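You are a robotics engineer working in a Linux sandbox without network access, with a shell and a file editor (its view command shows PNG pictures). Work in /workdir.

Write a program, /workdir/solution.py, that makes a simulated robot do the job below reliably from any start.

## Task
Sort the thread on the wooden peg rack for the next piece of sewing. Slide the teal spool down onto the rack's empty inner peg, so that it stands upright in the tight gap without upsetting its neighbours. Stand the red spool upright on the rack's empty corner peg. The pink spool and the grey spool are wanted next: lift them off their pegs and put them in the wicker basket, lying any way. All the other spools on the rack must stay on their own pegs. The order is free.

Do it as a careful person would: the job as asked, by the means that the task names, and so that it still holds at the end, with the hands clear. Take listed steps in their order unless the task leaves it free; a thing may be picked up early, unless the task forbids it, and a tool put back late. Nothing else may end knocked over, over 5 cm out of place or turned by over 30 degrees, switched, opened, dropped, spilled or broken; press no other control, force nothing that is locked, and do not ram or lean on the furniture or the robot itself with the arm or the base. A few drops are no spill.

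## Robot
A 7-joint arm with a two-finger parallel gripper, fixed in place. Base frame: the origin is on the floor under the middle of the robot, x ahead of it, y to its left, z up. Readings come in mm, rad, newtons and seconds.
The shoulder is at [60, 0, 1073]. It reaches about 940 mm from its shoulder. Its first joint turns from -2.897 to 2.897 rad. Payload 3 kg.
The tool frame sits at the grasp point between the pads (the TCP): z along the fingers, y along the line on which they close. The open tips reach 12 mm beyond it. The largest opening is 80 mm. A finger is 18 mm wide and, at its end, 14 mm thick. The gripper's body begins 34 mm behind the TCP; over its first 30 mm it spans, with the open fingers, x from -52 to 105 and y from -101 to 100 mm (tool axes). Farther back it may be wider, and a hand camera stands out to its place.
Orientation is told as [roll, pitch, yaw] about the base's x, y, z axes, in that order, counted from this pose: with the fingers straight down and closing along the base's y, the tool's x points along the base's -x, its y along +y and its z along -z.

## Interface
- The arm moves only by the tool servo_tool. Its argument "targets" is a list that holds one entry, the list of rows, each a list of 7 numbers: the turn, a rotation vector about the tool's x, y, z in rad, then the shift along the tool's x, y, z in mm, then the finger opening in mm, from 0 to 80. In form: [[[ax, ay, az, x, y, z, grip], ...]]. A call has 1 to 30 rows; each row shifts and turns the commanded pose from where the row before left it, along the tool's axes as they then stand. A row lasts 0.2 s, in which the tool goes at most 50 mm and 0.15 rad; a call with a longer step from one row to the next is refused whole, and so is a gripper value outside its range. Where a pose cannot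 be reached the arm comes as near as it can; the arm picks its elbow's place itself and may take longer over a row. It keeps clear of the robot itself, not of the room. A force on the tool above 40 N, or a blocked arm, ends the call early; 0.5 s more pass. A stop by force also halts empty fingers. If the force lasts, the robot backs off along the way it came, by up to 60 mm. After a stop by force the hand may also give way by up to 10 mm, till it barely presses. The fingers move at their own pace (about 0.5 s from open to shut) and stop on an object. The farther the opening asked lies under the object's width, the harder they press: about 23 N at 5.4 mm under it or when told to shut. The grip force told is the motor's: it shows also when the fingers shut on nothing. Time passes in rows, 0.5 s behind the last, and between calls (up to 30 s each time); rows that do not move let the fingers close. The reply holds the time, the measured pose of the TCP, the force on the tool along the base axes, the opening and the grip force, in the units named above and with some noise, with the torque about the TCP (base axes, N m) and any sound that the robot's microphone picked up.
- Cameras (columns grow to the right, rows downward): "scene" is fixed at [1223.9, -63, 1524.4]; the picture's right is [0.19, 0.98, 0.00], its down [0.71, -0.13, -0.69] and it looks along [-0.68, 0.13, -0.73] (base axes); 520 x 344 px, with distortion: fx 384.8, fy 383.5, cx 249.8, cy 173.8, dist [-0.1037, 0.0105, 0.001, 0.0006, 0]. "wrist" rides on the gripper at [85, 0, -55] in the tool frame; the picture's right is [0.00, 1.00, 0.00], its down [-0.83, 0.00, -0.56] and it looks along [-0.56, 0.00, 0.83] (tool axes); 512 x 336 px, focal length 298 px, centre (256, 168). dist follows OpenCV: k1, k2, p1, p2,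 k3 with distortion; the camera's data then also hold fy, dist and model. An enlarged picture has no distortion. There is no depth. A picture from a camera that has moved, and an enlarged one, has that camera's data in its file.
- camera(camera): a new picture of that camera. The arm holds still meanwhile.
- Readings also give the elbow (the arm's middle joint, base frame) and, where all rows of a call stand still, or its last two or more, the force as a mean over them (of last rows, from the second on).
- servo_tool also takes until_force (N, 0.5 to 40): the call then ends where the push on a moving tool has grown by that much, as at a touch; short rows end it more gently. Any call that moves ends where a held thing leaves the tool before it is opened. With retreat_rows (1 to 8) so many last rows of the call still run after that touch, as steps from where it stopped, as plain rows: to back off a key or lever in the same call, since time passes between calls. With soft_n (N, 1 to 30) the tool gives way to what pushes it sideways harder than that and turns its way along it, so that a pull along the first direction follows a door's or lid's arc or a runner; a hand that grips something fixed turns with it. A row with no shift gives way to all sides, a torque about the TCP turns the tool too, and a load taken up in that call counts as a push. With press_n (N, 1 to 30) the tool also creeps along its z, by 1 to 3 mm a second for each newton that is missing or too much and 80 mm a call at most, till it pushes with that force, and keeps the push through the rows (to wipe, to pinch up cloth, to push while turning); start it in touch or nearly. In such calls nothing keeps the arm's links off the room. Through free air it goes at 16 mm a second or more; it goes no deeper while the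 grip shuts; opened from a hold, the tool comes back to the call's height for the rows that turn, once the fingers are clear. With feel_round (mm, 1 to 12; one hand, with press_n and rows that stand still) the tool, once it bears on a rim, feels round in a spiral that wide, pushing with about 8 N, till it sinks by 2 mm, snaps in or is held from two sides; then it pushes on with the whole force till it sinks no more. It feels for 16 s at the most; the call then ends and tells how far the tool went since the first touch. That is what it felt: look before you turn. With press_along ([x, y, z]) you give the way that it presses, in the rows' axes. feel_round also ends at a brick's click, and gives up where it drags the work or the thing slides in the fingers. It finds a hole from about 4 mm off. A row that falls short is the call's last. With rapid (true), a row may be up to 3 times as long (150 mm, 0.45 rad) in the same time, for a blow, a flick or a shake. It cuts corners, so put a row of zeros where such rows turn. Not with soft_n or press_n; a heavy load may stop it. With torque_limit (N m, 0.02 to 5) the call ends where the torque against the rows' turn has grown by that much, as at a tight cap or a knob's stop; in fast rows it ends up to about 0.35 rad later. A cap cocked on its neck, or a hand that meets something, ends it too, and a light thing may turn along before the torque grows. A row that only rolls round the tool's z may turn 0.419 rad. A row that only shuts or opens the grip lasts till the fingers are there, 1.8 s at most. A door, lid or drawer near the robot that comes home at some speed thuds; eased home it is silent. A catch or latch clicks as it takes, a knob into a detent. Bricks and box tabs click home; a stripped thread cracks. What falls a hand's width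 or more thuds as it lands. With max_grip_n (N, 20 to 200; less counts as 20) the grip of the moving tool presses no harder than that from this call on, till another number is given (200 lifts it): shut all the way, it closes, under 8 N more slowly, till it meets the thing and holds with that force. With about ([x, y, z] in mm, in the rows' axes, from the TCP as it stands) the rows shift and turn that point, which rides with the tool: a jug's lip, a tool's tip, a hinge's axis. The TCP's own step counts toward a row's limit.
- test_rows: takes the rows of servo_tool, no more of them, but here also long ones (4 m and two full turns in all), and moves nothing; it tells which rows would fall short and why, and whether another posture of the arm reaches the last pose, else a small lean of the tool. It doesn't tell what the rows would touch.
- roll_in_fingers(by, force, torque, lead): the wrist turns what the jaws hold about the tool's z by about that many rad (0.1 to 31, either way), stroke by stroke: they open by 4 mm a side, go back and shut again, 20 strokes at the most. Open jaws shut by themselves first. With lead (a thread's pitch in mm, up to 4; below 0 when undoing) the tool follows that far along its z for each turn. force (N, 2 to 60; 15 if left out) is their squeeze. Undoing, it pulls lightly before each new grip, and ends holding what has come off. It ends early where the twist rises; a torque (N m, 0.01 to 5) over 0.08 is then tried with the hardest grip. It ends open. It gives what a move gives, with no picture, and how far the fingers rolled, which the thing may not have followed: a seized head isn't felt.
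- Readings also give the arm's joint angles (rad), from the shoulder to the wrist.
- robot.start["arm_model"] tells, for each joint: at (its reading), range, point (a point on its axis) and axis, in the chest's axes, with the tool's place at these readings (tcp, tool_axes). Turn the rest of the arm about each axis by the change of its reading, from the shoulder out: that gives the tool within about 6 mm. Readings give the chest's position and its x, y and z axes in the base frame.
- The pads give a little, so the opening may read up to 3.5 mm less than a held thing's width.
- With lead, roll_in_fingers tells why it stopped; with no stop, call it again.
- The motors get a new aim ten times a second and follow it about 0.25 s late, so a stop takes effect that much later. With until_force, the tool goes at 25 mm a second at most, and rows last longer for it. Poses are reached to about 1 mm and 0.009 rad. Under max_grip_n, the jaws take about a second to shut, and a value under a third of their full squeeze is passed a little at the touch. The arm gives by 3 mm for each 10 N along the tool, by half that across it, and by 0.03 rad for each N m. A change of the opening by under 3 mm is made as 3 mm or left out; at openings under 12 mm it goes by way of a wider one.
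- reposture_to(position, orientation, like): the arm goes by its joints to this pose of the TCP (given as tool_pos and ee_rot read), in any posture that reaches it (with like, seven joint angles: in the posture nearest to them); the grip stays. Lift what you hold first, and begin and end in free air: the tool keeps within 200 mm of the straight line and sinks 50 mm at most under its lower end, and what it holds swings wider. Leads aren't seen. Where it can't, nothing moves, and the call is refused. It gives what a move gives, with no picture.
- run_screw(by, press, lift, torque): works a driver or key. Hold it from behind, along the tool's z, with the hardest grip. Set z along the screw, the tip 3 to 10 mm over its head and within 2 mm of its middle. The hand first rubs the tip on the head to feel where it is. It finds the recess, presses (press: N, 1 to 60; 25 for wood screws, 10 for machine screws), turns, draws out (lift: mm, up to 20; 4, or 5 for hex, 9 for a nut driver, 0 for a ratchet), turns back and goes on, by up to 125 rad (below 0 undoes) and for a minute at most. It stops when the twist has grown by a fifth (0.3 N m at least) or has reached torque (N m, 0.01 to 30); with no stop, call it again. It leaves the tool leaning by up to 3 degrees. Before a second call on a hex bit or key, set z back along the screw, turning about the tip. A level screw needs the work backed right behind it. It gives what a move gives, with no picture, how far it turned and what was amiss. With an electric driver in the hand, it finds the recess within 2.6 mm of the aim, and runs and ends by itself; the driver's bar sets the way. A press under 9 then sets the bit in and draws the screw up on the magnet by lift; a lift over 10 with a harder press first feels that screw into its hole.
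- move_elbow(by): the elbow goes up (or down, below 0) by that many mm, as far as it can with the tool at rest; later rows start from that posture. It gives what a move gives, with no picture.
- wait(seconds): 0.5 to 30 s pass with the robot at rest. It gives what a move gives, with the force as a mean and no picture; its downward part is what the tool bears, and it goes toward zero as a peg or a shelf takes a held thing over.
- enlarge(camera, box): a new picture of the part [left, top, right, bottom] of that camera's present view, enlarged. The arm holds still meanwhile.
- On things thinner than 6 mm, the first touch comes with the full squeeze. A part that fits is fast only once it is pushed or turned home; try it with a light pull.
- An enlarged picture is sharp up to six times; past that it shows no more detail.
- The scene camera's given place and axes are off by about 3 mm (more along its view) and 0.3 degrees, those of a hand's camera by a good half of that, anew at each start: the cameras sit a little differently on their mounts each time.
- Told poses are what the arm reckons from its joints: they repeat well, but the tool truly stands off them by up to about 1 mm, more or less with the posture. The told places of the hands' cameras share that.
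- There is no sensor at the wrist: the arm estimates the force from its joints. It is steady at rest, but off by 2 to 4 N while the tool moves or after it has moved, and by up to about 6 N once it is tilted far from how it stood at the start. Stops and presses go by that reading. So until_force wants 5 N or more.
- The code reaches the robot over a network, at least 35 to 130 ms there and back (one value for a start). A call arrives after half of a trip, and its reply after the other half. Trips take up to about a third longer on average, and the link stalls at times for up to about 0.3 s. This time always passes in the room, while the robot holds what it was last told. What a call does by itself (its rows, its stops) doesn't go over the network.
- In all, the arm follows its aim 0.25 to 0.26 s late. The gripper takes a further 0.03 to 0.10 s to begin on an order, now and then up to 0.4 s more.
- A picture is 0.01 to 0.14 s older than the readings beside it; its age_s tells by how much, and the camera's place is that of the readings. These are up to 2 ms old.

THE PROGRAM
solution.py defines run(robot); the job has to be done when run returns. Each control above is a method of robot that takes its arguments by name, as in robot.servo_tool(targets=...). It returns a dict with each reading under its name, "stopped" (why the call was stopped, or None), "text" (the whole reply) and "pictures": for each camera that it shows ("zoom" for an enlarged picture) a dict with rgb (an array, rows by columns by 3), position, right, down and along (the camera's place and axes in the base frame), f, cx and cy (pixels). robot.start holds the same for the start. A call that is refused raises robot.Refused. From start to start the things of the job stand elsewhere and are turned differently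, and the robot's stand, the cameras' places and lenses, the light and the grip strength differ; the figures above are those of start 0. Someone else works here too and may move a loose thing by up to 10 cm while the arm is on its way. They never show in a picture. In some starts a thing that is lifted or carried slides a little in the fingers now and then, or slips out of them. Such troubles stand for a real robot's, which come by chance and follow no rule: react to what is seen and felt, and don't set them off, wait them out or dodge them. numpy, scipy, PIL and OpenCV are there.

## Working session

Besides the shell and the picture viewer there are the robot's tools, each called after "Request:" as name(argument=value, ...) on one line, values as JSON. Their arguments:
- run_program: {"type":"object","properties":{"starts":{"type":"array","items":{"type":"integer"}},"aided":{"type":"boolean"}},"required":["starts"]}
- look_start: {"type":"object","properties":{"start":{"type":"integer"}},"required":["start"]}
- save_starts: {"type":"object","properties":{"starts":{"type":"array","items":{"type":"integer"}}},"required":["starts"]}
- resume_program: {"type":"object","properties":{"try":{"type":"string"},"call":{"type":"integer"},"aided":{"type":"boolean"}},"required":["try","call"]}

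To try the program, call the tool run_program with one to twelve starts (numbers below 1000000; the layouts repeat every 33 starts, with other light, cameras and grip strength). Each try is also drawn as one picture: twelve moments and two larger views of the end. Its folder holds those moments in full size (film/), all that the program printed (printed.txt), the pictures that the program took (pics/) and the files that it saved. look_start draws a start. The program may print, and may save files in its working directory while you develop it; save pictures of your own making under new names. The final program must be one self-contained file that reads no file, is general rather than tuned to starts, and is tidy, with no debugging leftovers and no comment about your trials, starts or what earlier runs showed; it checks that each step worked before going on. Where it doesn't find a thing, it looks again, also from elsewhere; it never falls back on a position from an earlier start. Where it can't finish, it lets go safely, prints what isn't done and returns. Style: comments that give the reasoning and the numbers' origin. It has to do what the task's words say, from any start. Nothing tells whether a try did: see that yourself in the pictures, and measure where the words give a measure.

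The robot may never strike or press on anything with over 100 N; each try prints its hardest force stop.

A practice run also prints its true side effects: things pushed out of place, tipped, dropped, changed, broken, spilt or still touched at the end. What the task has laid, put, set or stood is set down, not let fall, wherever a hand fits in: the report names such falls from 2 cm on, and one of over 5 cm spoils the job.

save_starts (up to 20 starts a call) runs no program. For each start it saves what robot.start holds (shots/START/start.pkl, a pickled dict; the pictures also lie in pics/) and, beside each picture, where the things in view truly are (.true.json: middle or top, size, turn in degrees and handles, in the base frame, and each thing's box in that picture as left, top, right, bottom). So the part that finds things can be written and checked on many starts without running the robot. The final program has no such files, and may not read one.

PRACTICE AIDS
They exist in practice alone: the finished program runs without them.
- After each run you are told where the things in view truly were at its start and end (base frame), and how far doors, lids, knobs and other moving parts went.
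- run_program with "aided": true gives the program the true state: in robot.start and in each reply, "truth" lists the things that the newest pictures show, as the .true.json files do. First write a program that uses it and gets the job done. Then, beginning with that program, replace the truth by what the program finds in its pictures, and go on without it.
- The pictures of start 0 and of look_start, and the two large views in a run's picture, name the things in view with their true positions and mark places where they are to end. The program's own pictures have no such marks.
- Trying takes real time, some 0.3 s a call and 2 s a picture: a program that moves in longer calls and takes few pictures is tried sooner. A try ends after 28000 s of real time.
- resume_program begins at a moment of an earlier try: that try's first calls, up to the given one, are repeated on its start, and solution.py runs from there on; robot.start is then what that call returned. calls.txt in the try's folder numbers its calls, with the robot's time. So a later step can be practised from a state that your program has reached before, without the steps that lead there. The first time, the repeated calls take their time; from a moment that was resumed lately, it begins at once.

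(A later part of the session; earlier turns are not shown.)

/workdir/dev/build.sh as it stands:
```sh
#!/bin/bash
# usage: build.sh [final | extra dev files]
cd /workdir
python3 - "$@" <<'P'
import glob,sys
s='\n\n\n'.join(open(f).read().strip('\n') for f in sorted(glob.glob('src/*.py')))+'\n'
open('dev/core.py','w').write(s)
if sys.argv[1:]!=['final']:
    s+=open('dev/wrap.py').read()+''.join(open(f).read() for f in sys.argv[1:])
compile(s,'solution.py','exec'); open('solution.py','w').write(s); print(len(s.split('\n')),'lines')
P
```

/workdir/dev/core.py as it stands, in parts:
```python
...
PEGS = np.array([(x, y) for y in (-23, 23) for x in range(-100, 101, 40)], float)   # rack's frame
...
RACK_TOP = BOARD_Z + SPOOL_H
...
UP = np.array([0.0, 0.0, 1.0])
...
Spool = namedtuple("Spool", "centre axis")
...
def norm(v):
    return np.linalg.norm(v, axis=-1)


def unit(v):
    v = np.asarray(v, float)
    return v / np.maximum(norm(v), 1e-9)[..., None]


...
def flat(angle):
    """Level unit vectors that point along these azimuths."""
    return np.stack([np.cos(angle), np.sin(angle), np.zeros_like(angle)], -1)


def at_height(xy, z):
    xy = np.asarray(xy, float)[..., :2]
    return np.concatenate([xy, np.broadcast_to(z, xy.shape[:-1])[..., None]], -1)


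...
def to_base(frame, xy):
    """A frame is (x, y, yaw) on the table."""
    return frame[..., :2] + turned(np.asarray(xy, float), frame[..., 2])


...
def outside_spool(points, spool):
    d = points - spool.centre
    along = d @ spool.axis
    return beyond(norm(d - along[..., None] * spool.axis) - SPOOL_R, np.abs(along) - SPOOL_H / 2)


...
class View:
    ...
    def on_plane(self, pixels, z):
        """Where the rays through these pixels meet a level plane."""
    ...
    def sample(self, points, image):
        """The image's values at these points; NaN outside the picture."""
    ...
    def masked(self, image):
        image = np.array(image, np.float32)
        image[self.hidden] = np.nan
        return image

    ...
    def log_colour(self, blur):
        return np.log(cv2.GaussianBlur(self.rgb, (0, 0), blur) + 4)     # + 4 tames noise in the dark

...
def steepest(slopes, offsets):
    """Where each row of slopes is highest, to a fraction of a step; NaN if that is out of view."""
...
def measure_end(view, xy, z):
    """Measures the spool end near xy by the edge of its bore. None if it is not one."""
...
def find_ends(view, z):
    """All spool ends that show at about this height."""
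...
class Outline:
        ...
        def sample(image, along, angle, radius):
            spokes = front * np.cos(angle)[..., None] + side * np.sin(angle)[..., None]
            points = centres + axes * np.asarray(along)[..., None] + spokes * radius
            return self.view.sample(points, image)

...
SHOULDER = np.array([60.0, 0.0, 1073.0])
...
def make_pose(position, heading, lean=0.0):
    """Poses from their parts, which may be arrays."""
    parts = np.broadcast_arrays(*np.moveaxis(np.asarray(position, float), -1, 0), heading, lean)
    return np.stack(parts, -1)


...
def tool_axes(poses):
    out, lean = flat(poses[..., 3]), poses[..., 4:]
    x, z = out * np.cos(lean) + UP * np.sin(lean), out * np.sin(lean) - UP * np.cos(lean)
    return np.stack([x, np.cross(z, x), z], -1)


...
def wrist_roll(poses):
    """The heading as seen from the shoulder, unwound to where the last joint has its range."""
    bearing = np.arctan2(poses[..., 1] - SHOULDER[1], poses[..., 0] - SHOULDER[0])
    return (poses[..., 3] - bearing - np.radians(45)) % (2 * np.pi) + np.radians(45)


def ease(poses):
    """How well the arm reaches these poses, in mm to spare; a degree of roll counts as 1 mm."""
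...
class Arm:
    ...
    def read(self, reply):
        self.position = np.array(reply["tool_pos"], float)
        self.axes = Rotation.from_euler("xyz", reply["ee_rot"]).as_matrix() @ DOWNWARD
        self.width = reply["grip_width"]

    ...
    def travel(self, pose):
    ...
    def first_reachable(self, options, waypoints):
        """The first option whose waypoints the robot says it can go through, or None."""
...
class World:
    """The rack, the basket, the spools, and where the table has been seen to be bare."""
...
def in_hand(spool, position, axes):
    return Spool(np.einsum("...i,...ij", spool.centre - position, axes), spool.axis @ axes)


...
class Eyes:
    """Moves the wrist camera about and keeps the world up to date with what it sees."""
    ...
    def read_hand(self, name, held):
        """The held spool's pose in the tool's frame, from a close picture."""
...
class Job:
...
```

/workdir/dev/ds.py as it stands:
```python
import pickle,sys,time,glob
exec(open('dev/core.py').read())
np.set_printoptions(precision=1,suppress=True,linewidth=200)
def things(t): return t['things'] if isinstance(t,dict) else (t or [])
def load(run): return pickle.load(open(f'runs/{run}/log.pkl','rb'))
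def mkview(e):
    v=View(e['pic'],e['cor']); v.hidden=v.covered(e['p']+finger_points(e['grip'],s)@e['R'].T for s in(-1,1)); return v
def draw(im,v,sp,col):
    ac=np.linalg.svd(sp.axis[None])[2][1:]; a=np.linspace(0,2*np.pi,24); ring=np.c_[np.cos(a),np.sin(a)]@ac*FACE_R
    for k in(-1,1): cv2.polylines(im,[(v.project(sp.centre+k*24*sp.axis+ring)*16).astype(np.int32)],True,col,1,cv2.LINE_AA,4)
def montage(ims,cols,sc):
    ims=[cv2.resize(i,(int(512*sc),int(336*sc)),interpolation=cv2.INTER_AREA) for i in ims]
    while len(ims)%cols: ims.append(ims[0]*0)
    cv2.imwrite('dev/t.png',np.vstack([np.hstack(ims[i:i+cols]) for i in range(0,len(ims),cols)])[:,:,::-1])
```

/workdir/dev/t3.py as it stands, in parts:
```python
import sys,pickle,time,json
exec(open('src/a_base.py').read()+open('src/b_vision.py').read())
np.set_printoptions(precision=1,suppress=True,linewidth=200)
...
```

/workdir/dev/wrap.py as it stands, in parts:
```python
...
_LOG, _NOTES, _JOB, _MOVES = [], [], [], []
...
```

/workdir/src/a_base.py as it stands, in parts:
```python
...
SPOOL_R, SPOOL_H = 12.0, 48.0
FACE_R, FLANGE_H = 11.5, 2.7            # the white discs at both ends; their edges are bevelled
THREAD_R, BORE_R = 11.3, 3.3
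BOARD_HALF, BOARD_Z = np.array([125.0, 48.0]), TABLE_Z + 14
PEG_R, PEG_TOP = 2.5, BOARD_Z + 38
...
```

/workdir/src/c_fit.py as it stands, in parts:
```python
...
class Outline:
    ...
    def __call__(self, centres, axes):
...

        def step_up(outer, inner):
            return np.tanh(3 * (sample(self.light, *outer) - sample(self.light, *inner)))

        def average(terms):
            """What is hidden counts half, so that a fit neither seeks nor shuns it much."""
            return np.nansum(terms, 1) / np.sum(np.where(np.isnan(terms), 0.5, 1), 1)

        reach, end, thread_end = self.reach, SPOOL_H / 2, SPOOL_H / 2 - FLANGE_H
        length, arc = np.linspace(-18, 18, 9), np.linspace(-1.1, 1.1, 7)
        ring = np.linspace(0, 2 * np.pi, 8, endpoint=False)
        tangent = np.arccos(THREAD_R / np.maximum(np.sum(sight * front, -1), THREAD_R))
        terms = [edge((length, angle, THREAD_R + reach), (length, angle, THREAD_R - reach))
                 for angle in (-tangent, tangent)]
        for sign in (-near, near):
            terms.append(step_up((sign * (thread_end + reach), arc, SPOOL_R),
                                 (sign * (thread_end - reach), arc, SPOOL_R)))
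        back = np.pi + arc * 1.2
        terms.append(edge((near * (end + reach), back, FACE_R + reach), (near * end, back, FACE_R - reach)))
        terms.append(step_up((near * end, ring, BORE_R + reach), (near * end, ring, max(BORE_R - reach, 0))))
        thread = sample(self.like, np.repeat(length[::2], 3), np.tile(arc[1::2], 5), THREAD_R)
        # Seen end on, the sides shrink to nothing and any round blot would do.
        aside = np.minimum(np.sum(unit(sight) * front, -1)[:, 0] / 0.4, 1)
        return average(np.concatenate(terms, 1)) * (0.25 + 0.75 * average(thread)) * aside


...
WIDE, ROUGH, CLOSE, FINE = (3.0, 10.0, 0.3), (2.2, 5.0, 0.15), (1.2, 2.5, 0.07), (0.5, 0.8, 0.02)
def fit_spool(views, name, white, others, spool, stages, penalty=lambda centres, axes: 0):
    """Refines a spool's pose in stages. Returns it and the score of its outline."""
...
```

View /workdir/dev/t.png

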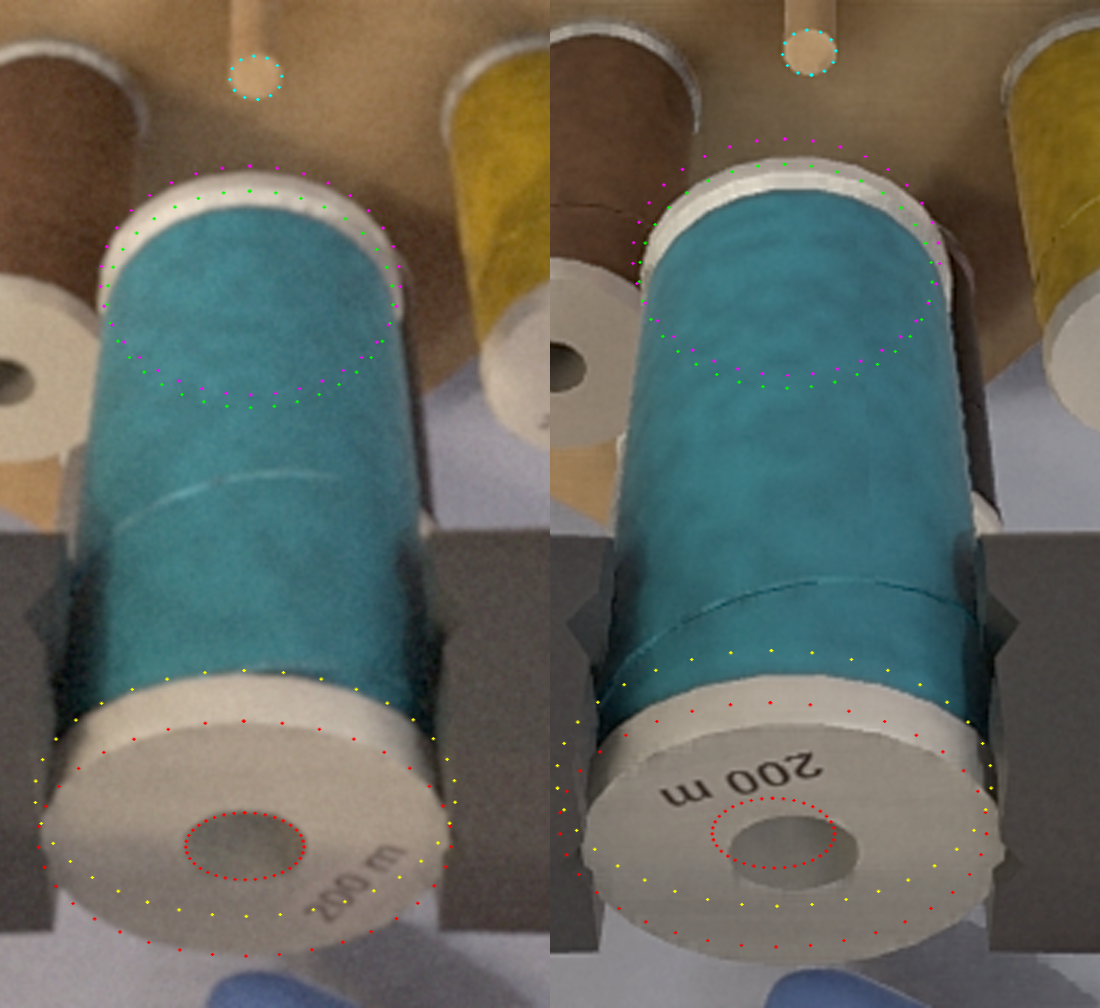

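```bash
cd /workdir; cat > dev/t13.py <<'P'
exec(open('dev/ds.py').read())
np.set_printoptions(precision=2,suppress=True,linewidth=200)
rows={'top':[],'foot':[],'side':[],'face':[]}
for run in ('013_start1','013_start2','012_start0','012_start3','012_start6','010_start1'):
    L=load(run)
    for i,e in enumerate(L):
        if e['rack'] is None or e['pic']['f']>400 or 'wide' in e['tag']: continue
        v=mkview(e); rack=e['rack']; pegs=[k for k in e['spools'] if isinstance(k,int)]
        if norm(v.position-at_height(rack,812))>260: continue
        ends={p:measure_end(v,to_base(rack,PEGS[p]),RACK_TOP) for p in pegs}; pegs=[p for p in pegs if ends[p]]
        if len(pegs)<5: continue
        px=np.array([ends[p].pixel for p in pegs])
        f=lambda x:(v.on_plane(px,RACK_TOP+x[3])-to_base(x[:3],PEGS[pegs])).ravel()
        r=least_squares(f,np.r_[rack,0],x_scale='jac')
        if np.abs(r.fun).max()>0.15: continue
        others=[Spool(*s) for s in e['spools'].values()]+[Spool(e['p']-UP*20,UP)]
        vs=[v]+([mkview(L[i-1])] if 'read_hand' in L[i-1]['tag'] and norm(L[i-1]['p']-e['p'])<0.5 else [])
        for w in vs:
          img=w.masked(w.rgb.min(2))
          for p in pegs:
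            if p not in (1,2,7,8,4): continue
            c=at_height(to_base(r.x[:3],PEGS[p]),788+r.x[3]); s=w.position-c; az=np.arctan2(s[1],s[0])
            for kind,a0 in (('top',21.3),('foot',-21.3)):
                for da in (-0.5,0,0.5):
                    al=a0+np.arange(-3,3,0.05); pts=c+11.5*flat(az+da)+UP*al[:,None]
                    q=pts[60]; ray=q+unit(w.position-q)*np.arange(3,120,3)[:,None]
                    if any(norm(o.centre-c)>5 and outside_spool(ray,o).min()<3 for o in others): continue
                    sq=w.position-q; cot=sq[2]/(sq@flat(az+da))
                    if not 0<cot<2.6: continue
                    pr=w.sample(pts[None],img)[0]
                    if np.isnan(pr).any(): continue
                    sl=ndimage.gaussian_filter1d(pr,3,order=1)*np.sign(a0)
                    m=np.abs(al-a0)<2.2
                    rows[kind].append((cot,abs(steepest(sl[None,m],al[m])[0]),w.f[0]))
for k in ('top','foot'):
    a=np.array(rows[k]); 
    for lo,hi in ((0,.8),(.8,1.1),(1.1,1.4),(1.4,1.8),(1.8,2.2),(2.2,2.6)):
        for z in (0,1):
            m=(a[:,0]>lo)&(a[:,0]<hi)&((a[:,2]>400)==z)
            if m.sum()>2: print(k,z,m.sum(),'cot %.2f'%a[m,0].mean(),np.percentile(a[m,1],[25,50,75]))
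P
python3 dev/t13.py
```

```text
top 0 16 cot 0.70 [21.08 23.5  23.5 ]
top 0 32 cot 0.96 [20.9 23.5 23.5]
top 0 91 cot 1.28 [20.6  20.82 23.5 ]
top 1 54 cot 1.27 [20.74 20.89 21.  ]
top 0 145 cot 1.60 [20.33 20.5  20.68]
top 1 29 cot 1.55 [20.71 20.77 20.84]
top 0 42 cot 1.87 [19.83 20.29 20.45]
top 1 6 cot 1.84 [20.58 20.64 20.67]
top 0 22 cot 2.45 [19.94 20.13 20.28]
foot 0 8 cot 0.98 [20.06 20.12 20.2 ]
foot 0 6 cot 1.32 [20.05 20.06 20.12]
foot 0 53 cot 1.65 [19.43 19.76 20.01]
foot 1 37 cot 1.68 [19.59 19.8  19.9 ]
foot 0 56 cot 1.97 [19.3  19.56 19.88]
foot 1 14 cot 1.83 [19.41 19.56 19.7 ]
foot 0 49 cot 2.38 [19.1  19.26 19.55]
```

```bash
cd /workdir; cat > dev/t14.py <<'P'
exec(open('dev/ds.py').read())
np.set_printoptions(precision=2,suppress=True,linewidth=200)
S=[];F=[];B=[]
for run in ('013_start1','013_start2','012_start0','012_start3','012_start6','010_start1'):
    L=load(run)
    for i,e in enumerate(L):
        if 'zoom' not in e['tag'] or 'zoom' in L[i-1]['tag']: continue
        v=mkview(e); ends=find_ends(v,798)
        if len(ends)!=1: continue
        c=at_height(v.on_plane(ends[0].pixel,798),774); s=v.position-c; az=np.arctan2(s[1],s[0]); t=np.arccos(11/norm(s[:2]))
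        lc=v.log_colour(0.7); rr=np.arange(9.5,13.5,0.05)
        def edge(p,img=lc):
            pr=v.sample(p,img); sl=norm(ndimage.gaussian_filter1d(pr,2,axis=1,order=1)); return steepest(sl,rr)
        al=np.array([-18,-14,-8,0,6,10.])
        S.append(np.mean([edge(c+flat(az+k*t)*rr[None,:,None]+UP*al[:,None,None]) for k in(-1,1)],0))
        an=az+np.pi+np.array([-1.5,-1,-0.5,0,0.5,1,1.5])
        F.append(edge(c+UP*24+flat(an)[:,None]*rr[None,:,None],v.rgb))
print(len(S),np.nanpercentile(S,[25,50,75],axis=0),np.nanpercentile(F,[25,50,75],axis=0),sep='\n')
P
python3 dev/t14.py
```

```text
51
[[11.41 11.45 11.49 11.6  11.2  11.54]
 [11.46 11.51 11.57 11.64 11.57 11.66]
 [11.71 11.56 11.63 11.72 11.69 11.78]]
[[11.5  11.49 10.84 10.22 10.16 11.46 11.52]
 [11.83 11.61 11.45 11.44 11.47 11.55 11.81]
 [12.01 11.8  11.53 11.49 11.53 11.64 12.01]]
```

```bash
cd /workdir; python3 - <<'P'
p='src/a_base.py'; s=open(p).read()
s=s.replace("""FACE_R, FLANGE_H = 11.5, 2.7            # the white discs at both ends; their edges are bevelled
THREAD_R, BORE_R = 11.3, 3.3
""","""FACE_R, THREAD_R, BORE_R = 11.5, 11.55, 3.3     # the white discs at both ends are bevelled
# Where thread meets white in a picture, as (distance from the middle, radius): the near disc
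# overhangs the thread, while at the far one the thread is seen to round off.
NEAR_SEAM, FAR_SEAM = (21.45, 12.0), (20.8, 10.9)
""")
open(p,'w').write(s)
p='src/c_fit.py'; s=open(p).read()
s=s.replace("reach, end, thread_end = self.reach, SPOOL_H / 2, SPOOL_H / 2 - FLANGE_H","reach, end = self.reach, SPOOL_H / 2")
s=s.replace("""        for sign in (-near, near):
            terms.append(step_up((sign * (thread_end + reach), arc, SPOOL_R),
                                 (sign * (thread_end - reach), arc, SPOOL_R)))
""","""        for sign, (seam, radius) in ((near, NEAR_SEAM), (-near, FAR_SEAM)):
            terms.append(step_up((sign * (seam + reach), arc, radius), (sign * (seam - reach), arc, radius)))
""")
open(p,'w').write(s)
P
dev/build.sh; cat > dev/t15.py <<'P'
exec(open('dev/ds.py').read())
np.set_printoptions(precision=2,suppress=True,linewidth=200)
class A: pass
for run in sys.argv[1:]:
    L=load(run); print(run); n=0
    for i,e in enumerate(L):
        if not('read_hand' in e['tag'] or (e['tag']=='look' and e['pic']['f']>400)): continue
        if 'recheck' in L[i-1]['tag']: n=0; held=Spool(*e['held'])
        n+=1
        if n>4 or held.axis[2]>-0.9: continue
        v=mkview(e); name=e['name']
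        tr=[x for x in things(e['truth']) if x['name']=='thread spool' and norm(np.array(x['centre'])-e['p']-e['R'][:,2]*20)<12]
        g=Spool(e['p']+e['R']@held.centre,e['R']@held.axis); oth=[Spool(*s) for k,s in e['spools'].items() if k!=name]
        sp,q=fit_spool([v],name,e['white'],oth,g,(ROUGH,CLOSE,FINE)); h=in_hand(sp,e['p'],e['R'])
        a=A(); a.position=e['p']; a.axes=e['R']; w=World(); w.spools={k:Spool(*s) for k,s in e['spools'].items()}; w.basket=e['basket']; ey=Eyes(None,a,w); ey.white=e['white']; ey.look=lambda b:v
        h2=ey.read_hand(name,held)
        ft=lambda h:h.centre-24*h.axis
        print(i,name,'grasp',ft(held),'free',ft(h),h.axis[:2]*100,'%.2f'%q,'prior',ft(h2),h2.axis[:2]*100,'true',tr and (np.array(tr[0]['centre'])-e['p'])@e['R'],tr and tr[0]['tilt'])
P
python3 dev/t15.py 013_start1 013_start2 012_start0 012_start6
```

```text
1595 lines
013_start1
15 teal grasp [-0.01 -0.   44.  ] free [-1.6  -0.59 44.19] [ 1.13 -0.26] 0.65 prior [-1.24 -0.59 43.72] [ 2.04 -0.04] true [-1.34 -0.5  20.  ] 0
16 teal grasp [-0.01 -0.   44.  ] free [-1.86 -1.39 45.  ] [0.26 0.48] 0.63 prior [-1.36 -0.99 44.38] [1.35 0.05] true [-1.36 -0.73 19.9 ] 0
18 teal grasp [-0.01 -0.   44.  ] free [-2.02 -1.58 44.72] [-0.39  0.45] 0.60 prior [-1.58 -1.55 44.21] [0.43 0.55] true [-1.22 -0.63 19.78] 1
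20 teal grasp [-0.01 -0.   44.  ] free [-2.7  -1.03 45.96] [-1.11 -0.74] 0.62 prior [-1.71 -1.07 44.62] [1.43 0.08] true [-1.32 -0.24 20.27] 2
41 red grasp [-0.32  0.   43.6 ] free [-1.57 -1.47 45.27] [-0.79  0.07] 0.64 prior [-0.84 -1.37 44.16] [1.39 0.46] true [-1.04 -0.7  19.59] 0
42 red grasp [-0.32  0.   43.6 ] free [-0.93 -0.34 44.86] [1.02 0.19] 0.68 prior [-0.76 -0.28 44.62] [1.54 0.45] true [-0.69 -0.01 19.9 ] 0
44 red grasp [-0.32  0.   43.6 ] free [-0.78  0.53 44.52] [0.32 0.09] 0.68 prior [-0.55  0.52 44.25] [ 0.8  -0.31] true [-0.43  0.58 19.91] 3
46 red grasp [-0.32  0.   43.6 ] free [-5.34  1.07 44.  ] [11.16 -2.47] 0.67 prior [-4.92  0.93 43.47] [11.95 -2.18] true [-1.97  0.64 19.14] 4
013_start2
15 teal grasp [-0.11 -0.   43.9 ] free [-1.14 -1.69 44.27] [-0.22  1.  ] 0.65 prior [-0.74 -1.68 43.68] [1.02 1.4 ] true [-1.38 -0.07 19.9 ] 0
16 teal grasp [-0.11 -0.   43.9 ] free [-2.13 -0.58 43.65] [0.49 0.97] 0.62 prior [-1.51 -0.47 42.85] [2.02 0.66] true [-1.    0.54 19.8 ] 1
18 teal grasp [-0.11 -0.   43.9 ] free [-2.26 -1.3  44.01] [0.33 1.44] 0.61 prior [-1.71 -1.19 43.34] [1.5  0.89] true [-1.17  0.27 19.77] 2
20 teal grasp [-0.11 -0.   43.9 ] free [-2.4  -1.24 43.85] [0.45 1.64] 0.59 prior [-1.9  -1.04 43.15] [1.81 0.69] true [-0.72  0.04 19.19] 1
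41 red grasp [-0.37  0.   44.8 ] free [-0.65  0.18 44.67] [ 0.73 -0.31] 0.71 prior [-0.58  0.14 44.57] [ 0.97 -0.19] true [ 1.11  0.7  20.81] 0
42 red grasp [-0.37  0.   44.8 ] free [ 0.88 -0.79 45.26] [0.27 0.24] 0.72 prior [ 0.41 -0.74 45.9 ] [-0.92  0.48] true [ 0.28 -0.28 20.4 ] 0
44 red grasp [-0.37  0.   44.8 ] free [ 1.58 -0.48 45.1 ] [-0.22 -0.39] 0.72 prior [ 1.06 -0.41 45.93] [-2.1  -0.21] true [ 0.92 -0.45 20.74] 2
46 red grasp [-0.37  0.   44.8 ] free [ 2.24 -0.73 43.63] [3.06 0.25] 0.71 prior [ 1.8  -0.78 44.24] [1.95 0.14] true [ 2.18 -0.4  18.84] 1
012_start0
23 teal grasp [ 0.05  0.   44.4 ] free [ 0.6   1.31 44.88] [-0.23 -0.21] 0.56 prior [ 0.54  1.32 44.92] [-0.24 -0.23] true [ 1.77 -0.86 20.31] 0
25 teal grasp [ 0.05  0.   44.4 ] free [ 1.37  0.8  44.99] [-0.54 -0.37] 0.55 prior [ 0.99  0.78 45.44] [-1.39 -0.3 ] true [ 2.59 -0.19 19.66] 1
27 teal grasp [ 0.05  0.   44.4 ] free [ 0.89  1.2  45.14] [ 0.18 -0.  ] 0.55 prior [ 0.59  1.25 45.59] [-0.67 -1.03] true [ 1.95 -0.03 19.85] 1
29 teal grasp [ 0.05  0.   44.4 ] free [ 0.83  1.2  44.81] [-0.3  -0.84] 0.55 prior [ 0.64  1.16 45.03] [-0.71 -0.67] true [ 1.83 -0.3  19.85] 1
36 red grasp [-0.12  0.   44.6 ] free [-2.7  -0.18 45.53] [-0.98 -0.59] 0.71 prior [-1.7  -0.06 44.38] [ 1.53 -0.87] true [-0.83  0.84 20.3 ] 0
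38 red grasp [-0.12  0.   44.6 ] free [-1.72 -0.81 45.57] [-1.67 -0.31] 0.69 prior [-1.2  -0.94 44.65] [ 0.93 -0.48] true [-1.79  0.61 20.69] 0
40 red grasp [-0.12  0.   44.6 ] free [-2.52 -0.8  45.3 ] [ 0.05 -0.34] 0.67 prior [-1.73 -0.76 44.31] [ 2.04 -0.73] true [-2.12  1.13 20.16] 1
42 red grasp [-0.12  0.   44.6 ] free [-2.26 -0.79 45.64] [ 0.58 -0.37] 0.70 prior [-1.84 -0.76 45.03] [ 1.81 -0.25] true [-1.81  0.5  20.29] 1
57 red grasp [-0.04 -0.   43.3 ] free [-3.14 -0.82 44.43] [-2.16  0.24] 0.70 prior [-2.35 -0.7  43.45] [0.09 0.17] true [-1.08 -0.38 19.4 ] 0
59 red grasp [-0.04 -0.   43.3 ] free [-0.95 -0.71 44.55] [-2.01 -0.32] 0.70 prior [-0.6  -0.66 43.86] [0.44 0.1 ] true [-1.32  0.51 19.71] 0
61 red grasp [-0.04 -0.   43.3 ] free [-0.51 -1.33 43.77] [-0.36  0.52] 0.66 prior [-0.44 -1.32 43.7 ] [-0.06  0.41] true [-1.42  0.43 19.09] 1
63 red grasp [-0.04 -0.   43.3 ] free [-1.35 -1.37 44.28] [0.15 0.45] 0.66 prior [-1.05 -1.17 43.69] [1.09 0.12] true [-1.09  0.64 19.5 ] 1
128 red grasp [ 0.15  0.   44.6 ] free [-1.76 -0.72 45.74] [-1.25  0.33] 0.73 prior [-0.78 -0.61 44.62] [1.06 0.37] true [-0.25  0.54 20.4 ] 0
130 red grasp [ 0.15  0.   44.6 ] free [-0.2  -1.36 47.21] [-2.02  0.3 ] 0.68 prior [ 0.07 -1.39 46.65] [-0.69  0.18] true [-0.97  0.1  22.7 ] 1
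132 red grasp [ 0.15  0.   44.6 ] free [-0.56 -0.87 47.38] [-1.55 -0.18] 0.69 prior [-0.18 -0.82 46.72] [ 0.03 -0.09] true [-0.39  0.3  22.4 ] 0
134 red grasp [ 0.15  0.   44.6 ] free [-0.51 -0.76 47.01] [-0.83 -0.14] 0.71 prior [-0.16 -0.75 46.54] [ 0.05 -0.  ] true [-0.5   0.52 22.5 ] 1
142 pink grasp [ 0.04 -0.   44.  ] free [-13.3   -1.03  48.72] [5.78 4.25] 0.44 prior [ 1.91  0.69 43.02] [-5.01 -0.54] true [-1.03 -0.84 19.71] 0
151 grey grasp [ 0.22  0.   43.5 ] free [ 0.81 -0.72 44.61] [-0.83 -0.09] 0.67 prior [ 0.82 -0.8  44.55] [-0.76  0.64] true [-0.4   0.37 19.8 ] 0
012_start6
14 teal grasp [ 0.14  0.   44.2 ] free [-1.95 -0.16 43.65] [-1.27  0.69] 0.61 prior [-1.09 -0.24 42.64] [0.5  0.51] true [-1.31  1.59 19.32] 0
16 teal grasp [ 0.14  0.   44.2 ] free [-1.81 -0.66 44.33] [-0.81  0.47] 0.62 prior [-1.24 -0.66 43.66] [0.42 0.5 ] true [-0.91  0.49 19.6 ] 1
18 teal grasp [ 0.14  0.   44.2 ] free [-1.79 -0.37 44.32] [-1.24  0.41] 0.61 prior [-1.07 -0.43 43.36] [0.6  0.47] true [-0.33  1.37 19.5 ] 1
20 teal grasp [ 0.14  0.   44.2 ] free [-1.71 -0.76 44.24] [-1.24  0.27] 0.62 prior [-1.33 -0.74 43.72] [-0.18  0.29] true [-0.15  0.72 19.9 ] 1
27 red grasp [ 0.44  0.   44.5 ] free [ 1.1   0.02 49.45] [ 1.07 -0.39] 0.75 prior [ 0.65 -0.09 50.19] [-0.04  0.05] true [ 0.48  0.42 24.8 ] 1
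29 red grasp [ 0.44  0.   44.5 ] free [ 1.25 -0.28 48.88] [ 1.74 -0.04] 0.72 prior [ 0.65 -0.39 49.91] [-0.07  0.49] true [ 0.19 -0.28 24.52] 1
35 pink grasp [-0.24 -0.   43.9 ] free [-23.39   0.43  61.38] [16.31  2.75] 0.36 prior [-0.24 -0.   43.9 ] [0.2 0. ] true [-0.67 -0.84 27.4 ] 0
36 pink grasp [-0.24 -0.   43.9 ] free [-0.49  1.22 51.75] [-0.66 -0.01] 0.64 prior [-0.56  1.14 51.83] [-0.75  0.16] true [-1.02 -1.49 27.94] 10
41 pink grasp [-0.13 -0.   44.1 ] free [-0.69  1.54 44.27] [-1.03 -1.01] 0.63 prior [-0.57  1.49 44.12] [-0.73 -0.93] true [-0.77 -0.52 20.19] 1
47 grey grasp [-0.08 -0.   43.  ] free [-0.68 -0.57 43.01] [ 0.47 -0.14] 0.56 prior [-0.57 -0.54 42.88] [ 0.79 -0.03] true [-0.59  1.04 18.8 ] 0
```

```bash
cd /workdir; cat > dev/exp_lean.py <<'P'

def _run(robot):
    job = Job(robot); arm = job.arm
    rng = np.random.default_rng(1); out = []
    for k in range(70):
        b = rng.uniform(-0.6, 0.5); r = rng.uniform(420, 720)
        pose = make_pose(at_height(SHOULDER + r * flat(b), 800 if b < -0.3 else 960), rng.uniform(0, 6.28), np.radians(rng.choice([-45, -30, 0, 30, 45, 60])))
        pose = make_pose(at_height(SHOULDER + r * flat(b - 1.5), 770), pose[3], pose[4])
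        if ease(pose) < 0: continue
        if arm.first_reachable([pose], arm.route) is None: out.append((pose, None)); continue
        try: arm.travel(pose)
        except Setback: out.append((pose, None)); continue
        out.append((pose, _MOVES[-1]))
    _pk.dump((out, {k: v for k, v in robot.start.items() if k != 'pictures'}), open('lean.pkl', 'wb'))
P
python3 - <<'P'
import json
L=json.load(open('/workdir/dev/layouts.json')); print(type(L), str(L)[:600])
P
dev/build.sh dev/exp_lean.py
```

```text
<class 'dict'> {'0': {'rack': [777.9741340859454, 127.55277784863586], 'yaw': -0.7853981633974483, 'loose': [[838.0, -157.0, 774.0], [595.0, 182.0, 774.0]], 'basket': [354.0, 431.0, 800.0], 'byaw': 123.0}, '1': {'rack': [741.9741340859454, 92.55277784863586], 'yaw': -0.7853981633974483, 'loose': [[784.0, -108.0, 774.0], [518.0, 124.0, 774.0]], 'basket': [295.0, 376.0, 800.0], 'byaw': -40.0}, '2': {'rack': [671.9741340859454, 92.55277784863586], 'yaw': -0.7853981633974483, 'loose': [[592.0, -8.0, 774.0], [658.0, -102.0, 774.0]], 'basket': [353.0, 325.0, 800.0], 'byaw': -45.0}, '3': {'rack': [410.0, 540.0], 'y
1609 lines
```

```bash
cd /workdir; sed -i 's/flat(b - 1.5)/flat(b - 0.6)/' dev/exp_lean.py; dev/build.sh dev/exp_lean.py
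```

```text
1609 lines
```

Request:
run_program(starts=[3], aided=true)

```text
start 3: the program ran to its end; ended at 341 s after 122 calls; force stops 0; side effects: none; picture: runs/014_start3/film.png
truly, at the start (base frame, mm): thread spool middle [426.0, 414.0, 774.0], turned -6.0 degrees; front free rack peg top [430.0, 517.0, 764.0], turned 0.0 degrees; thread spool middle [365.0, 425.0, 774.0], turned -13.0 degrees; back free rack peg top [310.0, 563.0, 764.0], turned 0.0 degrees; thread spool middle [310.0, 517.0, 788.0], turned -120.0 degrees; sewing basket middle [20.0, 480.0, 800.0], turned 0.0 degrees; thread spool middle [510.0, 517.0, 788.0], turned 80.0 degrees; thread spool middle [390.0, 517.0, 788.0], turned -40.0 degrees; thread spool middle [470.0, 517.0, 788.0], turned 40.0 degrees; thread spool middle [40.0, 465.0, 782.0], turned -43.0 degrees; thread spool middle [350.0, 517.0, 788.0], turned -80.0 degrees; thread spool middle [350.0, 563.0, 788.0], turned 40.0 degrees; thread spool middle [-30.0, 492.0, 782.0], turned -90.0 degrees; thread spool middle [390.0, 563.0, 788.0], turned 80.0 degrees; tailors chalk middle [134.0, 658.0, 753.0], turned 25.0 degrees; thread spool middle [430.0, 563.0, 788.0], turned 120.0 degrees
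truly, at the end (base frame, mm): thread spool middle [426.0, 414.0, 774.0], turned -6.0 degrees; front free rack peg top [430.0, 517.0, 764.0], turned 0.0 degrees; thread spool middle [365.0, 425.0, 774.0], turned -13.0 degrees; back free rack peg top [310.0, 563.0, 764.0], turned 0.0 degrees; thread spool middle [310.0, 517.0, 788.0], turned -120.0 degrees; sewing basket middle [20.0, 480.0, 800.0], turned 0.0 degrees; thread spool middle [510.0, 517.0, 788.0], turned 80.0 degrees; thread spool middle [390.0, 517.0, 788.0], turned -40.0 degrees; thread spool middle [470.0, 517.0, 788.0], turned 40.0 degrees
```

```bash
cd /workdir; cat > dev/t16.py <<'P'
exec(open('dev/ds.py').read())
np.set_printoptions(precision=2,suppress=True,linewidth=200)
out,st=pickle.load(open('runs/014_start3/lean.pkl','rb'))
am=st['arm_model']; 
if len(sys.argv)>1: print(str(am)[:1500]); print(st.keys())
J=am['joints'] if isinstance(am,dict) and 'joints' in am else am
def fk(q):
    R=np.eye(3); t=np.zeros(3); res=[]
    for j,a in zip(J,q):
        p=np.array(j['point'],float); ax=np.array(j['axis'],float)
        res.append((R@p+t+[0,0,1073],R@ax))
        Q=Rotation.from_rotvec(unit(ax)*(a-j['at'])).as_matrix()
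        t=t+R@(p-Q@p); R=R@Q
    return res
P
python3 dev/t16.py 1
```

```text
{'at': [1.26222, -0.33475, 0.0192, 2.41466, 0.00716, 1.06308, 1.27671], 'range': [[-2.86234, 2.86234], [-1.72788, 1.72788], [-2.86234, 2.86234], [0.10472, 3.03687], [-2.86234, 2.86234], [-0.57596, 3.12414], [-3.64774, 2.07694]], 'point': [[60.0, 0.0, 0.0], [60.0, 0.0, 0.0], [28.5, -98.9, 298.5], [50.6, -24.2, 325.6], [158.8, 335.4, 210.4], [158.8, 335.4, 210.4], [184.3, 419.4, 103.3]], 'axis': [[0.0, 0.0, 1.0], [-0.9528, 0.3037, 0.0], [-0.0998, -0.313, 0.9445], [-0.9581, 0.2864, -0.0063], [0.253, 0.8357, -0.4875], [-0.9571, 0.2897, -0.0001], [-0.0003, -0.0014, -1.0]], 'slides': [False, False, False, False, False, False, False], 'tcp': [184.3, 419.3, 3.3], 'tool_axes': [[-1.0, -0.0002, 0.0003], [-0.0002, 1.0, -0.0014], [-0.0003, -0.0014, -1.0]]}
dict_keys(['stopped', 'text', 't', 'tool_pos', 'ee_rot', 'force', 'torque', 'grip_width', 'grip_force', 'joint angles', 'elbow', 'chest position', 'chest axes', 'truth', 'arm_model'])
```

```bash
cd /workdir; cat > dev/t16.py <<'P'
exec(open('dev/ds.py').read())
np.set_printoptions(precision=2,suppress=True,linewidth=200)
out,st=pickle.load(open('runs/014_start3/lean.pkl','rb'))
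am=st['arm_model']
def fk(q):
    R=np.eye(3); t=np.zeros(3); res=[]
    for p,ax,at,a in zip(am['point'],am['axis'],am['at'],q):
        p=np.array(p,float); ax=unit(ax)
        res.append((R@p+t+[0,0,1073],R@ax))
        Q=Rotation.from_rotvec(ax*(a-at)).as_matrix()
        t=t+R@(p-Q@p); R=R@Q
    return res
if __name__=='__main__':
  for pose,m in out:
    z=tool_axes(pose)[:,2]; o=pose[:3]-SHOULDER; rad=unit(o*[1,1,0]); left=np.cross(UP,rad); B=np.array([rad,left,UP])
    if m is None: print('r %.0f z'%norm(o[:2]),B@z,'unreach roll %.0f'%np.degrees(wrist_roll(pose))); continue
    f=fk(m['joint angles']); W,s=f[5]
    print('r %.0f z'%norm(o[:2]),B@z,'W',(B@(W-pose[:3])).round(),'s',B@s,'fore',B@f[4][1],'q5 %.2f q6 %.2f'%tuple(m['joint angles'][4:6]))
P
python3 dev/t16.py
```

```text
r 705 z [ 0.02  0.71 -0.71] W [ -65. -100.  190.] s [0.73 0.47 0.49] fore [ 0.68 -0.46 -0.57] q5 1.50 q6 1.48
r 547 z [ 0.84 -0.2  -0.5 ] unreach roll 347
r 519 z [ 0.53 -0.47 -0.71] unreach roll 319
r 556 z [ 0.  0. -1.] W [-64.  60. 206.] s [ 0.68  0.74 -0.  ] fore [ 0.56 -0.52 -0.64] q5 1.23 q6 0.87
r 499 z [ 0.  0. -1.] W [-75.  46. 207.] s [0.53 0.85 0.  ] fore [ 0.36 -0.22 -0.9 ] q5 0.79 q6 0.45
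r 582 z [-0.47  0.73 -0.5 ] W [  52. -129.  175.] s [0.72 0.65 0.27] fore [ 0.65 -0.48 -0.59] q5 1.18 q6 1.95
r 711 z [ 0.22  0.45 -0.87] W [-101.  -29.  199.] s [0.73 0.51 0.44] fore [ 0.65 -0.34 -0.68] q5 1.35 q6 0.95
r 653 z [ 0.24  0.66 -0.71] W [-91. -74. 191.] s [0.85 0.21 0.49] fore [ 0.53 -0.27 -0.8 ] q5 1.44 q6 1.04
r 432 z [-0.81 -0.31 -0.5 ] W [116.  88. 172.] s [-0.1   0.91 -0.4 ] fore [ 0.59 -0.27 -0.76] q5 0.19 q6 1.58
r 498 z [ 0.45 -0.22 -0.87] W [-133.  -32.  178.] s [-0.77  0.39 -0.5 ] fore [ 0.19 -0.61 -0.77] q5 -0.75 q6 -0.48
r 646 z [ 0.    0.5  -0.87] W [-56. -45. 214.] s [0.77 0.56 0.32] fore [ 0.62 -0.5  -0.61] q5 1.39 q6 1.29
r 625 z [ 0.44 -0.75 -0.5 ] W [-134.   98.  152.] s [-0.75  0.01 -0.67] fore [ 0.57 -0.5  -0.65] q5 -0.71 q6 0.33
r 678 z [-0.43  0.25 -0.87] W [ 14. -42. 221.] s [0.21 0.96 0.17] fore [ 0.85 -0.09 -0.52] q5 0.32 q6 1.51
r 422 z [ 0.  0. -1.] W [-83.  30. 207.] s [0.33 0.94 0.  ] fore [ 0.19 -0.07 -0.98] q5 0.46 q6 0.20
r 671 z [ 0.  0. -1.] W [-85.  19. 208.] s [0.22 0.98 0.  ] fore [ 0.62 -0.14 -0.77] q5 0.38 q6 0.69
r 427 z [ 0.  0. -1.] W [-84.  19. 208.] s [ 0.22  0.98 -0.  ] fore [ 0.19 -0.05 -0.98] q5 0.30 q6 0.21
r 651 z [-0.32  0.39 -0.87] W [ -5. -51. 219.] s [0.48 0.85 0.21] fore [ 0.73 -0.26 -0.63] q5 0.74 q6 1.36
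r 439 z [ 0.  0. -1.] W [-86.  13. 207.] s [0.16 0.99 0.  ] fore [ 0.21 -0.03 -0.98] q5 0.21 q6 0.22
r 515 z [-0.29  0.65 -0.71] W [ 11. -93. 206.] s [0.78 0.59 0.22] fore [ 0.47 -0.31 -0.82] q5 0.95 q6 1.33
r 452 z [-0.    0.5  -0.87] W [-39. -37. 219.] s [0.89 0.39 0.22] fore [ 0.32 -0.2  -0.93] q5 1.17 q6 0.80
r 638 z [-0.12  0.7  -0.71] W [ -32. -103.  199.] s [0.74 0.54 0.4 ] fore [ 0.62 -0.32 -0.72] q5 1.09 q6 1.36
r 610 z [ 0.  0. -1.] W [-85.  22. 208.] s [0.27 0.96 0.  ] fore [ 0.51 -0.14 -0.85] q5 0.41 q6 0.56
r 583 z [-0.33  0.63 -0.71] W [ 18. -91. 205.] s [0.74 0.64 0.21] fore [ 0.61 -0.51 -0.61] q5 1.19 q6 1.66
r 649 z [ 0.39 -0.59 -0.71] W [-144.   63.  161.] s [-0.58  0.44 -0.69] fore [ 0.52 -0.45 -0.73] q5 -0.42 q6 0.20
r 546 z [-0.17  0.69 -0.71] W [-15. -99. 203.] s [0.79 0.53 0.31] fore [ 0.49 -0.24 -0.84] q5 0.97 q6 1.22
r 596 z [ 0.67 -0.22 -0.71] W [-102.  -15.  201.] s [-0.61 -0.7  -0.37] fore [ 0.44  0.08 -0.89] q5 -2.45 q6 0.42
r 555 z [-0.71  0.02 -0.71] W [ 86.  -3. 209.] s [0.01 1.   0.01] fore [ 0.72  0.   -0.69] q5 0.01 q6 1.59
r 481 z [ 0.48 -0.14 -0.87] W [-85. -55. 202.] s [-0.86 -0.25 -0.43] fore [ 0.34  0.33 -0.88] q5 -2.22 q6 0.49
r 657 z [ 0.28 -0.65 -0.71] W [-98.  71. 191.] s [-0.85  0.18 -0.49] fore [ 0.52  0.31 -0.79] q5 -1.52 q6 1.04
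r 627 z [-0.49 -0.1  -0.87] W [ 29.  -1. 224.] s [-0.25  0.97  0.04] fore [ 0.77  0.22 -0.6 ] q5 -0.48 q6 1.46
r 567 z [ 0.39 -0.32 -0.87] W [-100.  -17.  200.] s [-0.89  0.15 -0.44] fore [ 0.39 -0.29 -0.88] q5 -1.25 q6 0.03
r 656 z [ 0.56 -0.43 -0.71] W [-138.    8.  178.] s [-0.79 -0.03 -0.61] fore [ 0.52 -0.56 -0.64] q5 -0.96 q6 -0.16
r 509 z [ 0.85 -0.18 -0.5 ] W [-139.    7.  178.] s [-0.31 -0.93 -0.21] fore [ 0.17  0.16 -0.97] q5 -2.86 q6 0.92
r 672 z [ 0.  0. -1.] W [-85. -14. 207.] s [-0.16  0.99 -0.  ] fore [ 0.62  0.1  -0.78] q5 -0.27 q6 0.68
r 608 z [-0.11 -0.49 -0.87] W [-39.  50. 217.] s [-0.71  0.65 -0.26] fore [ 0.58  0.32 -0.75] q5 -1.02 q6 1.13
r 716 z [ 0.61 -0.36 -0.71] W [-132.   -5.  181.] s [-0.79 -0.17 -0.59] fore [ 0.58  0.08 -0.81] q5 -1.84 q6 0.47
r 534 z [ 0.  0. -1.] W [-83. -25. 209.] s [-0.28  0.96 -0.  ] fore [ 0.38  0.11 -0.92] q5 -0.41 q6 0.41
r 425 z [-0.41 -0.28 -0.87] W [ 20.  22. 224.] s [-0.51  0.86 -0.04] fore [ 0.39  0.19 -0.9 ] q5 -0.57 q6 0.97
r 499 z [-0.33  0.38 -0.87] W [-11. -68. 215.] s [0.24 0.92 0.31] fore [ 0.49  0.16 -0.86] q5 0.07 q6 0.88
r 662 z [ 0.  0. -1.] W [-85.  -7. 208.] s [-0.1  1.  -0. ] fore [ 0.6   0.06 -0.8 ] q5 -0.15 q6 0.65
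r 428 z [ 0.  0. -1.] W [-87.  -9. 209.] s [-0.11  0.99 -0.  ] fore [ 0.19  0.02 -0.98] q5 -0.15 q6 0.20
r 563 z [ 0.  0. -1.] W [-85.   2. 208.] s [0.02 1.   0.  ] fore [ 0.42 -0.01 -0.91] q5 0.03 q6 0.44
r 536 z [-0.37  0.33 -0.87] W [ -2. -63. 216.] s [0.19 0.94 0.28] fore [ 0.56  0.13 -0.82] q5 0.04 q6 1.00
r 678 z [-0.29  0.65 -0.71] W [ -17. -123.  187.] s [0.37 0.76 0.54] fore [ 0.81  0.03 -0.59] q5 0.28 q6 1.37
r 655 z [-0.39  0.31 -0.87] W [  7. -47. 221.] s [0.33 0.93 0.19] fore [ 0.77 -0.15 -0.62] q5 0.46 q6 1.38
r 709 z [-0.1  -0.49 -0.87] W [-59.  79. 202.] s [-0.36  0.83 -0.43] fore [ 0.75 -0.01 -0.66] q5 -0.36 q6 1.05
r 622 z [-0.07 -0.5  -0.87] W [-60.  65. 206.] s [-0.52  0.76 -0.39] fore [ 0.58 -0.03 -0.81] q5 -0.52 q6 0.83
r 466 z [ 0.69  0.15 -0.71] W [-83. -15. 210.] s [ 0.24 -0.97  0.03] fore [ 0.26  0.04 -0.96] q5 2.83 q6 0.51
r 635 z [ 0.  0. -1.] W [-87. -10. 207.] s [-0.1   0.99  0.  ] fore [ 0.54  0.06 -0.84] q5 -0.16 q6 0.58
r 472 z [ 0.5  -0.5  -0.71] W [-172.   50.  136.] s [-0.37  0.62 -0.7 ] fore [ 0.22 -0.67 -0.71] q5 0.12 q6 -0.32
r 621 z [ 0.69 -0.53 -0.5 ] W [-148.   45.  163.] s [-0.72 -0.45 -0.52] fore [ 0.34  0.43 -0.84] q5 -2.33 q6 1.13
r 600 z [ 0.  0. -1.] W [-77. -39. 208.] s [-0.46  0.89 -0.  ] fore [ 0.53  0.28 -0.8 ] q5 -0.75 q6 0.65
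```

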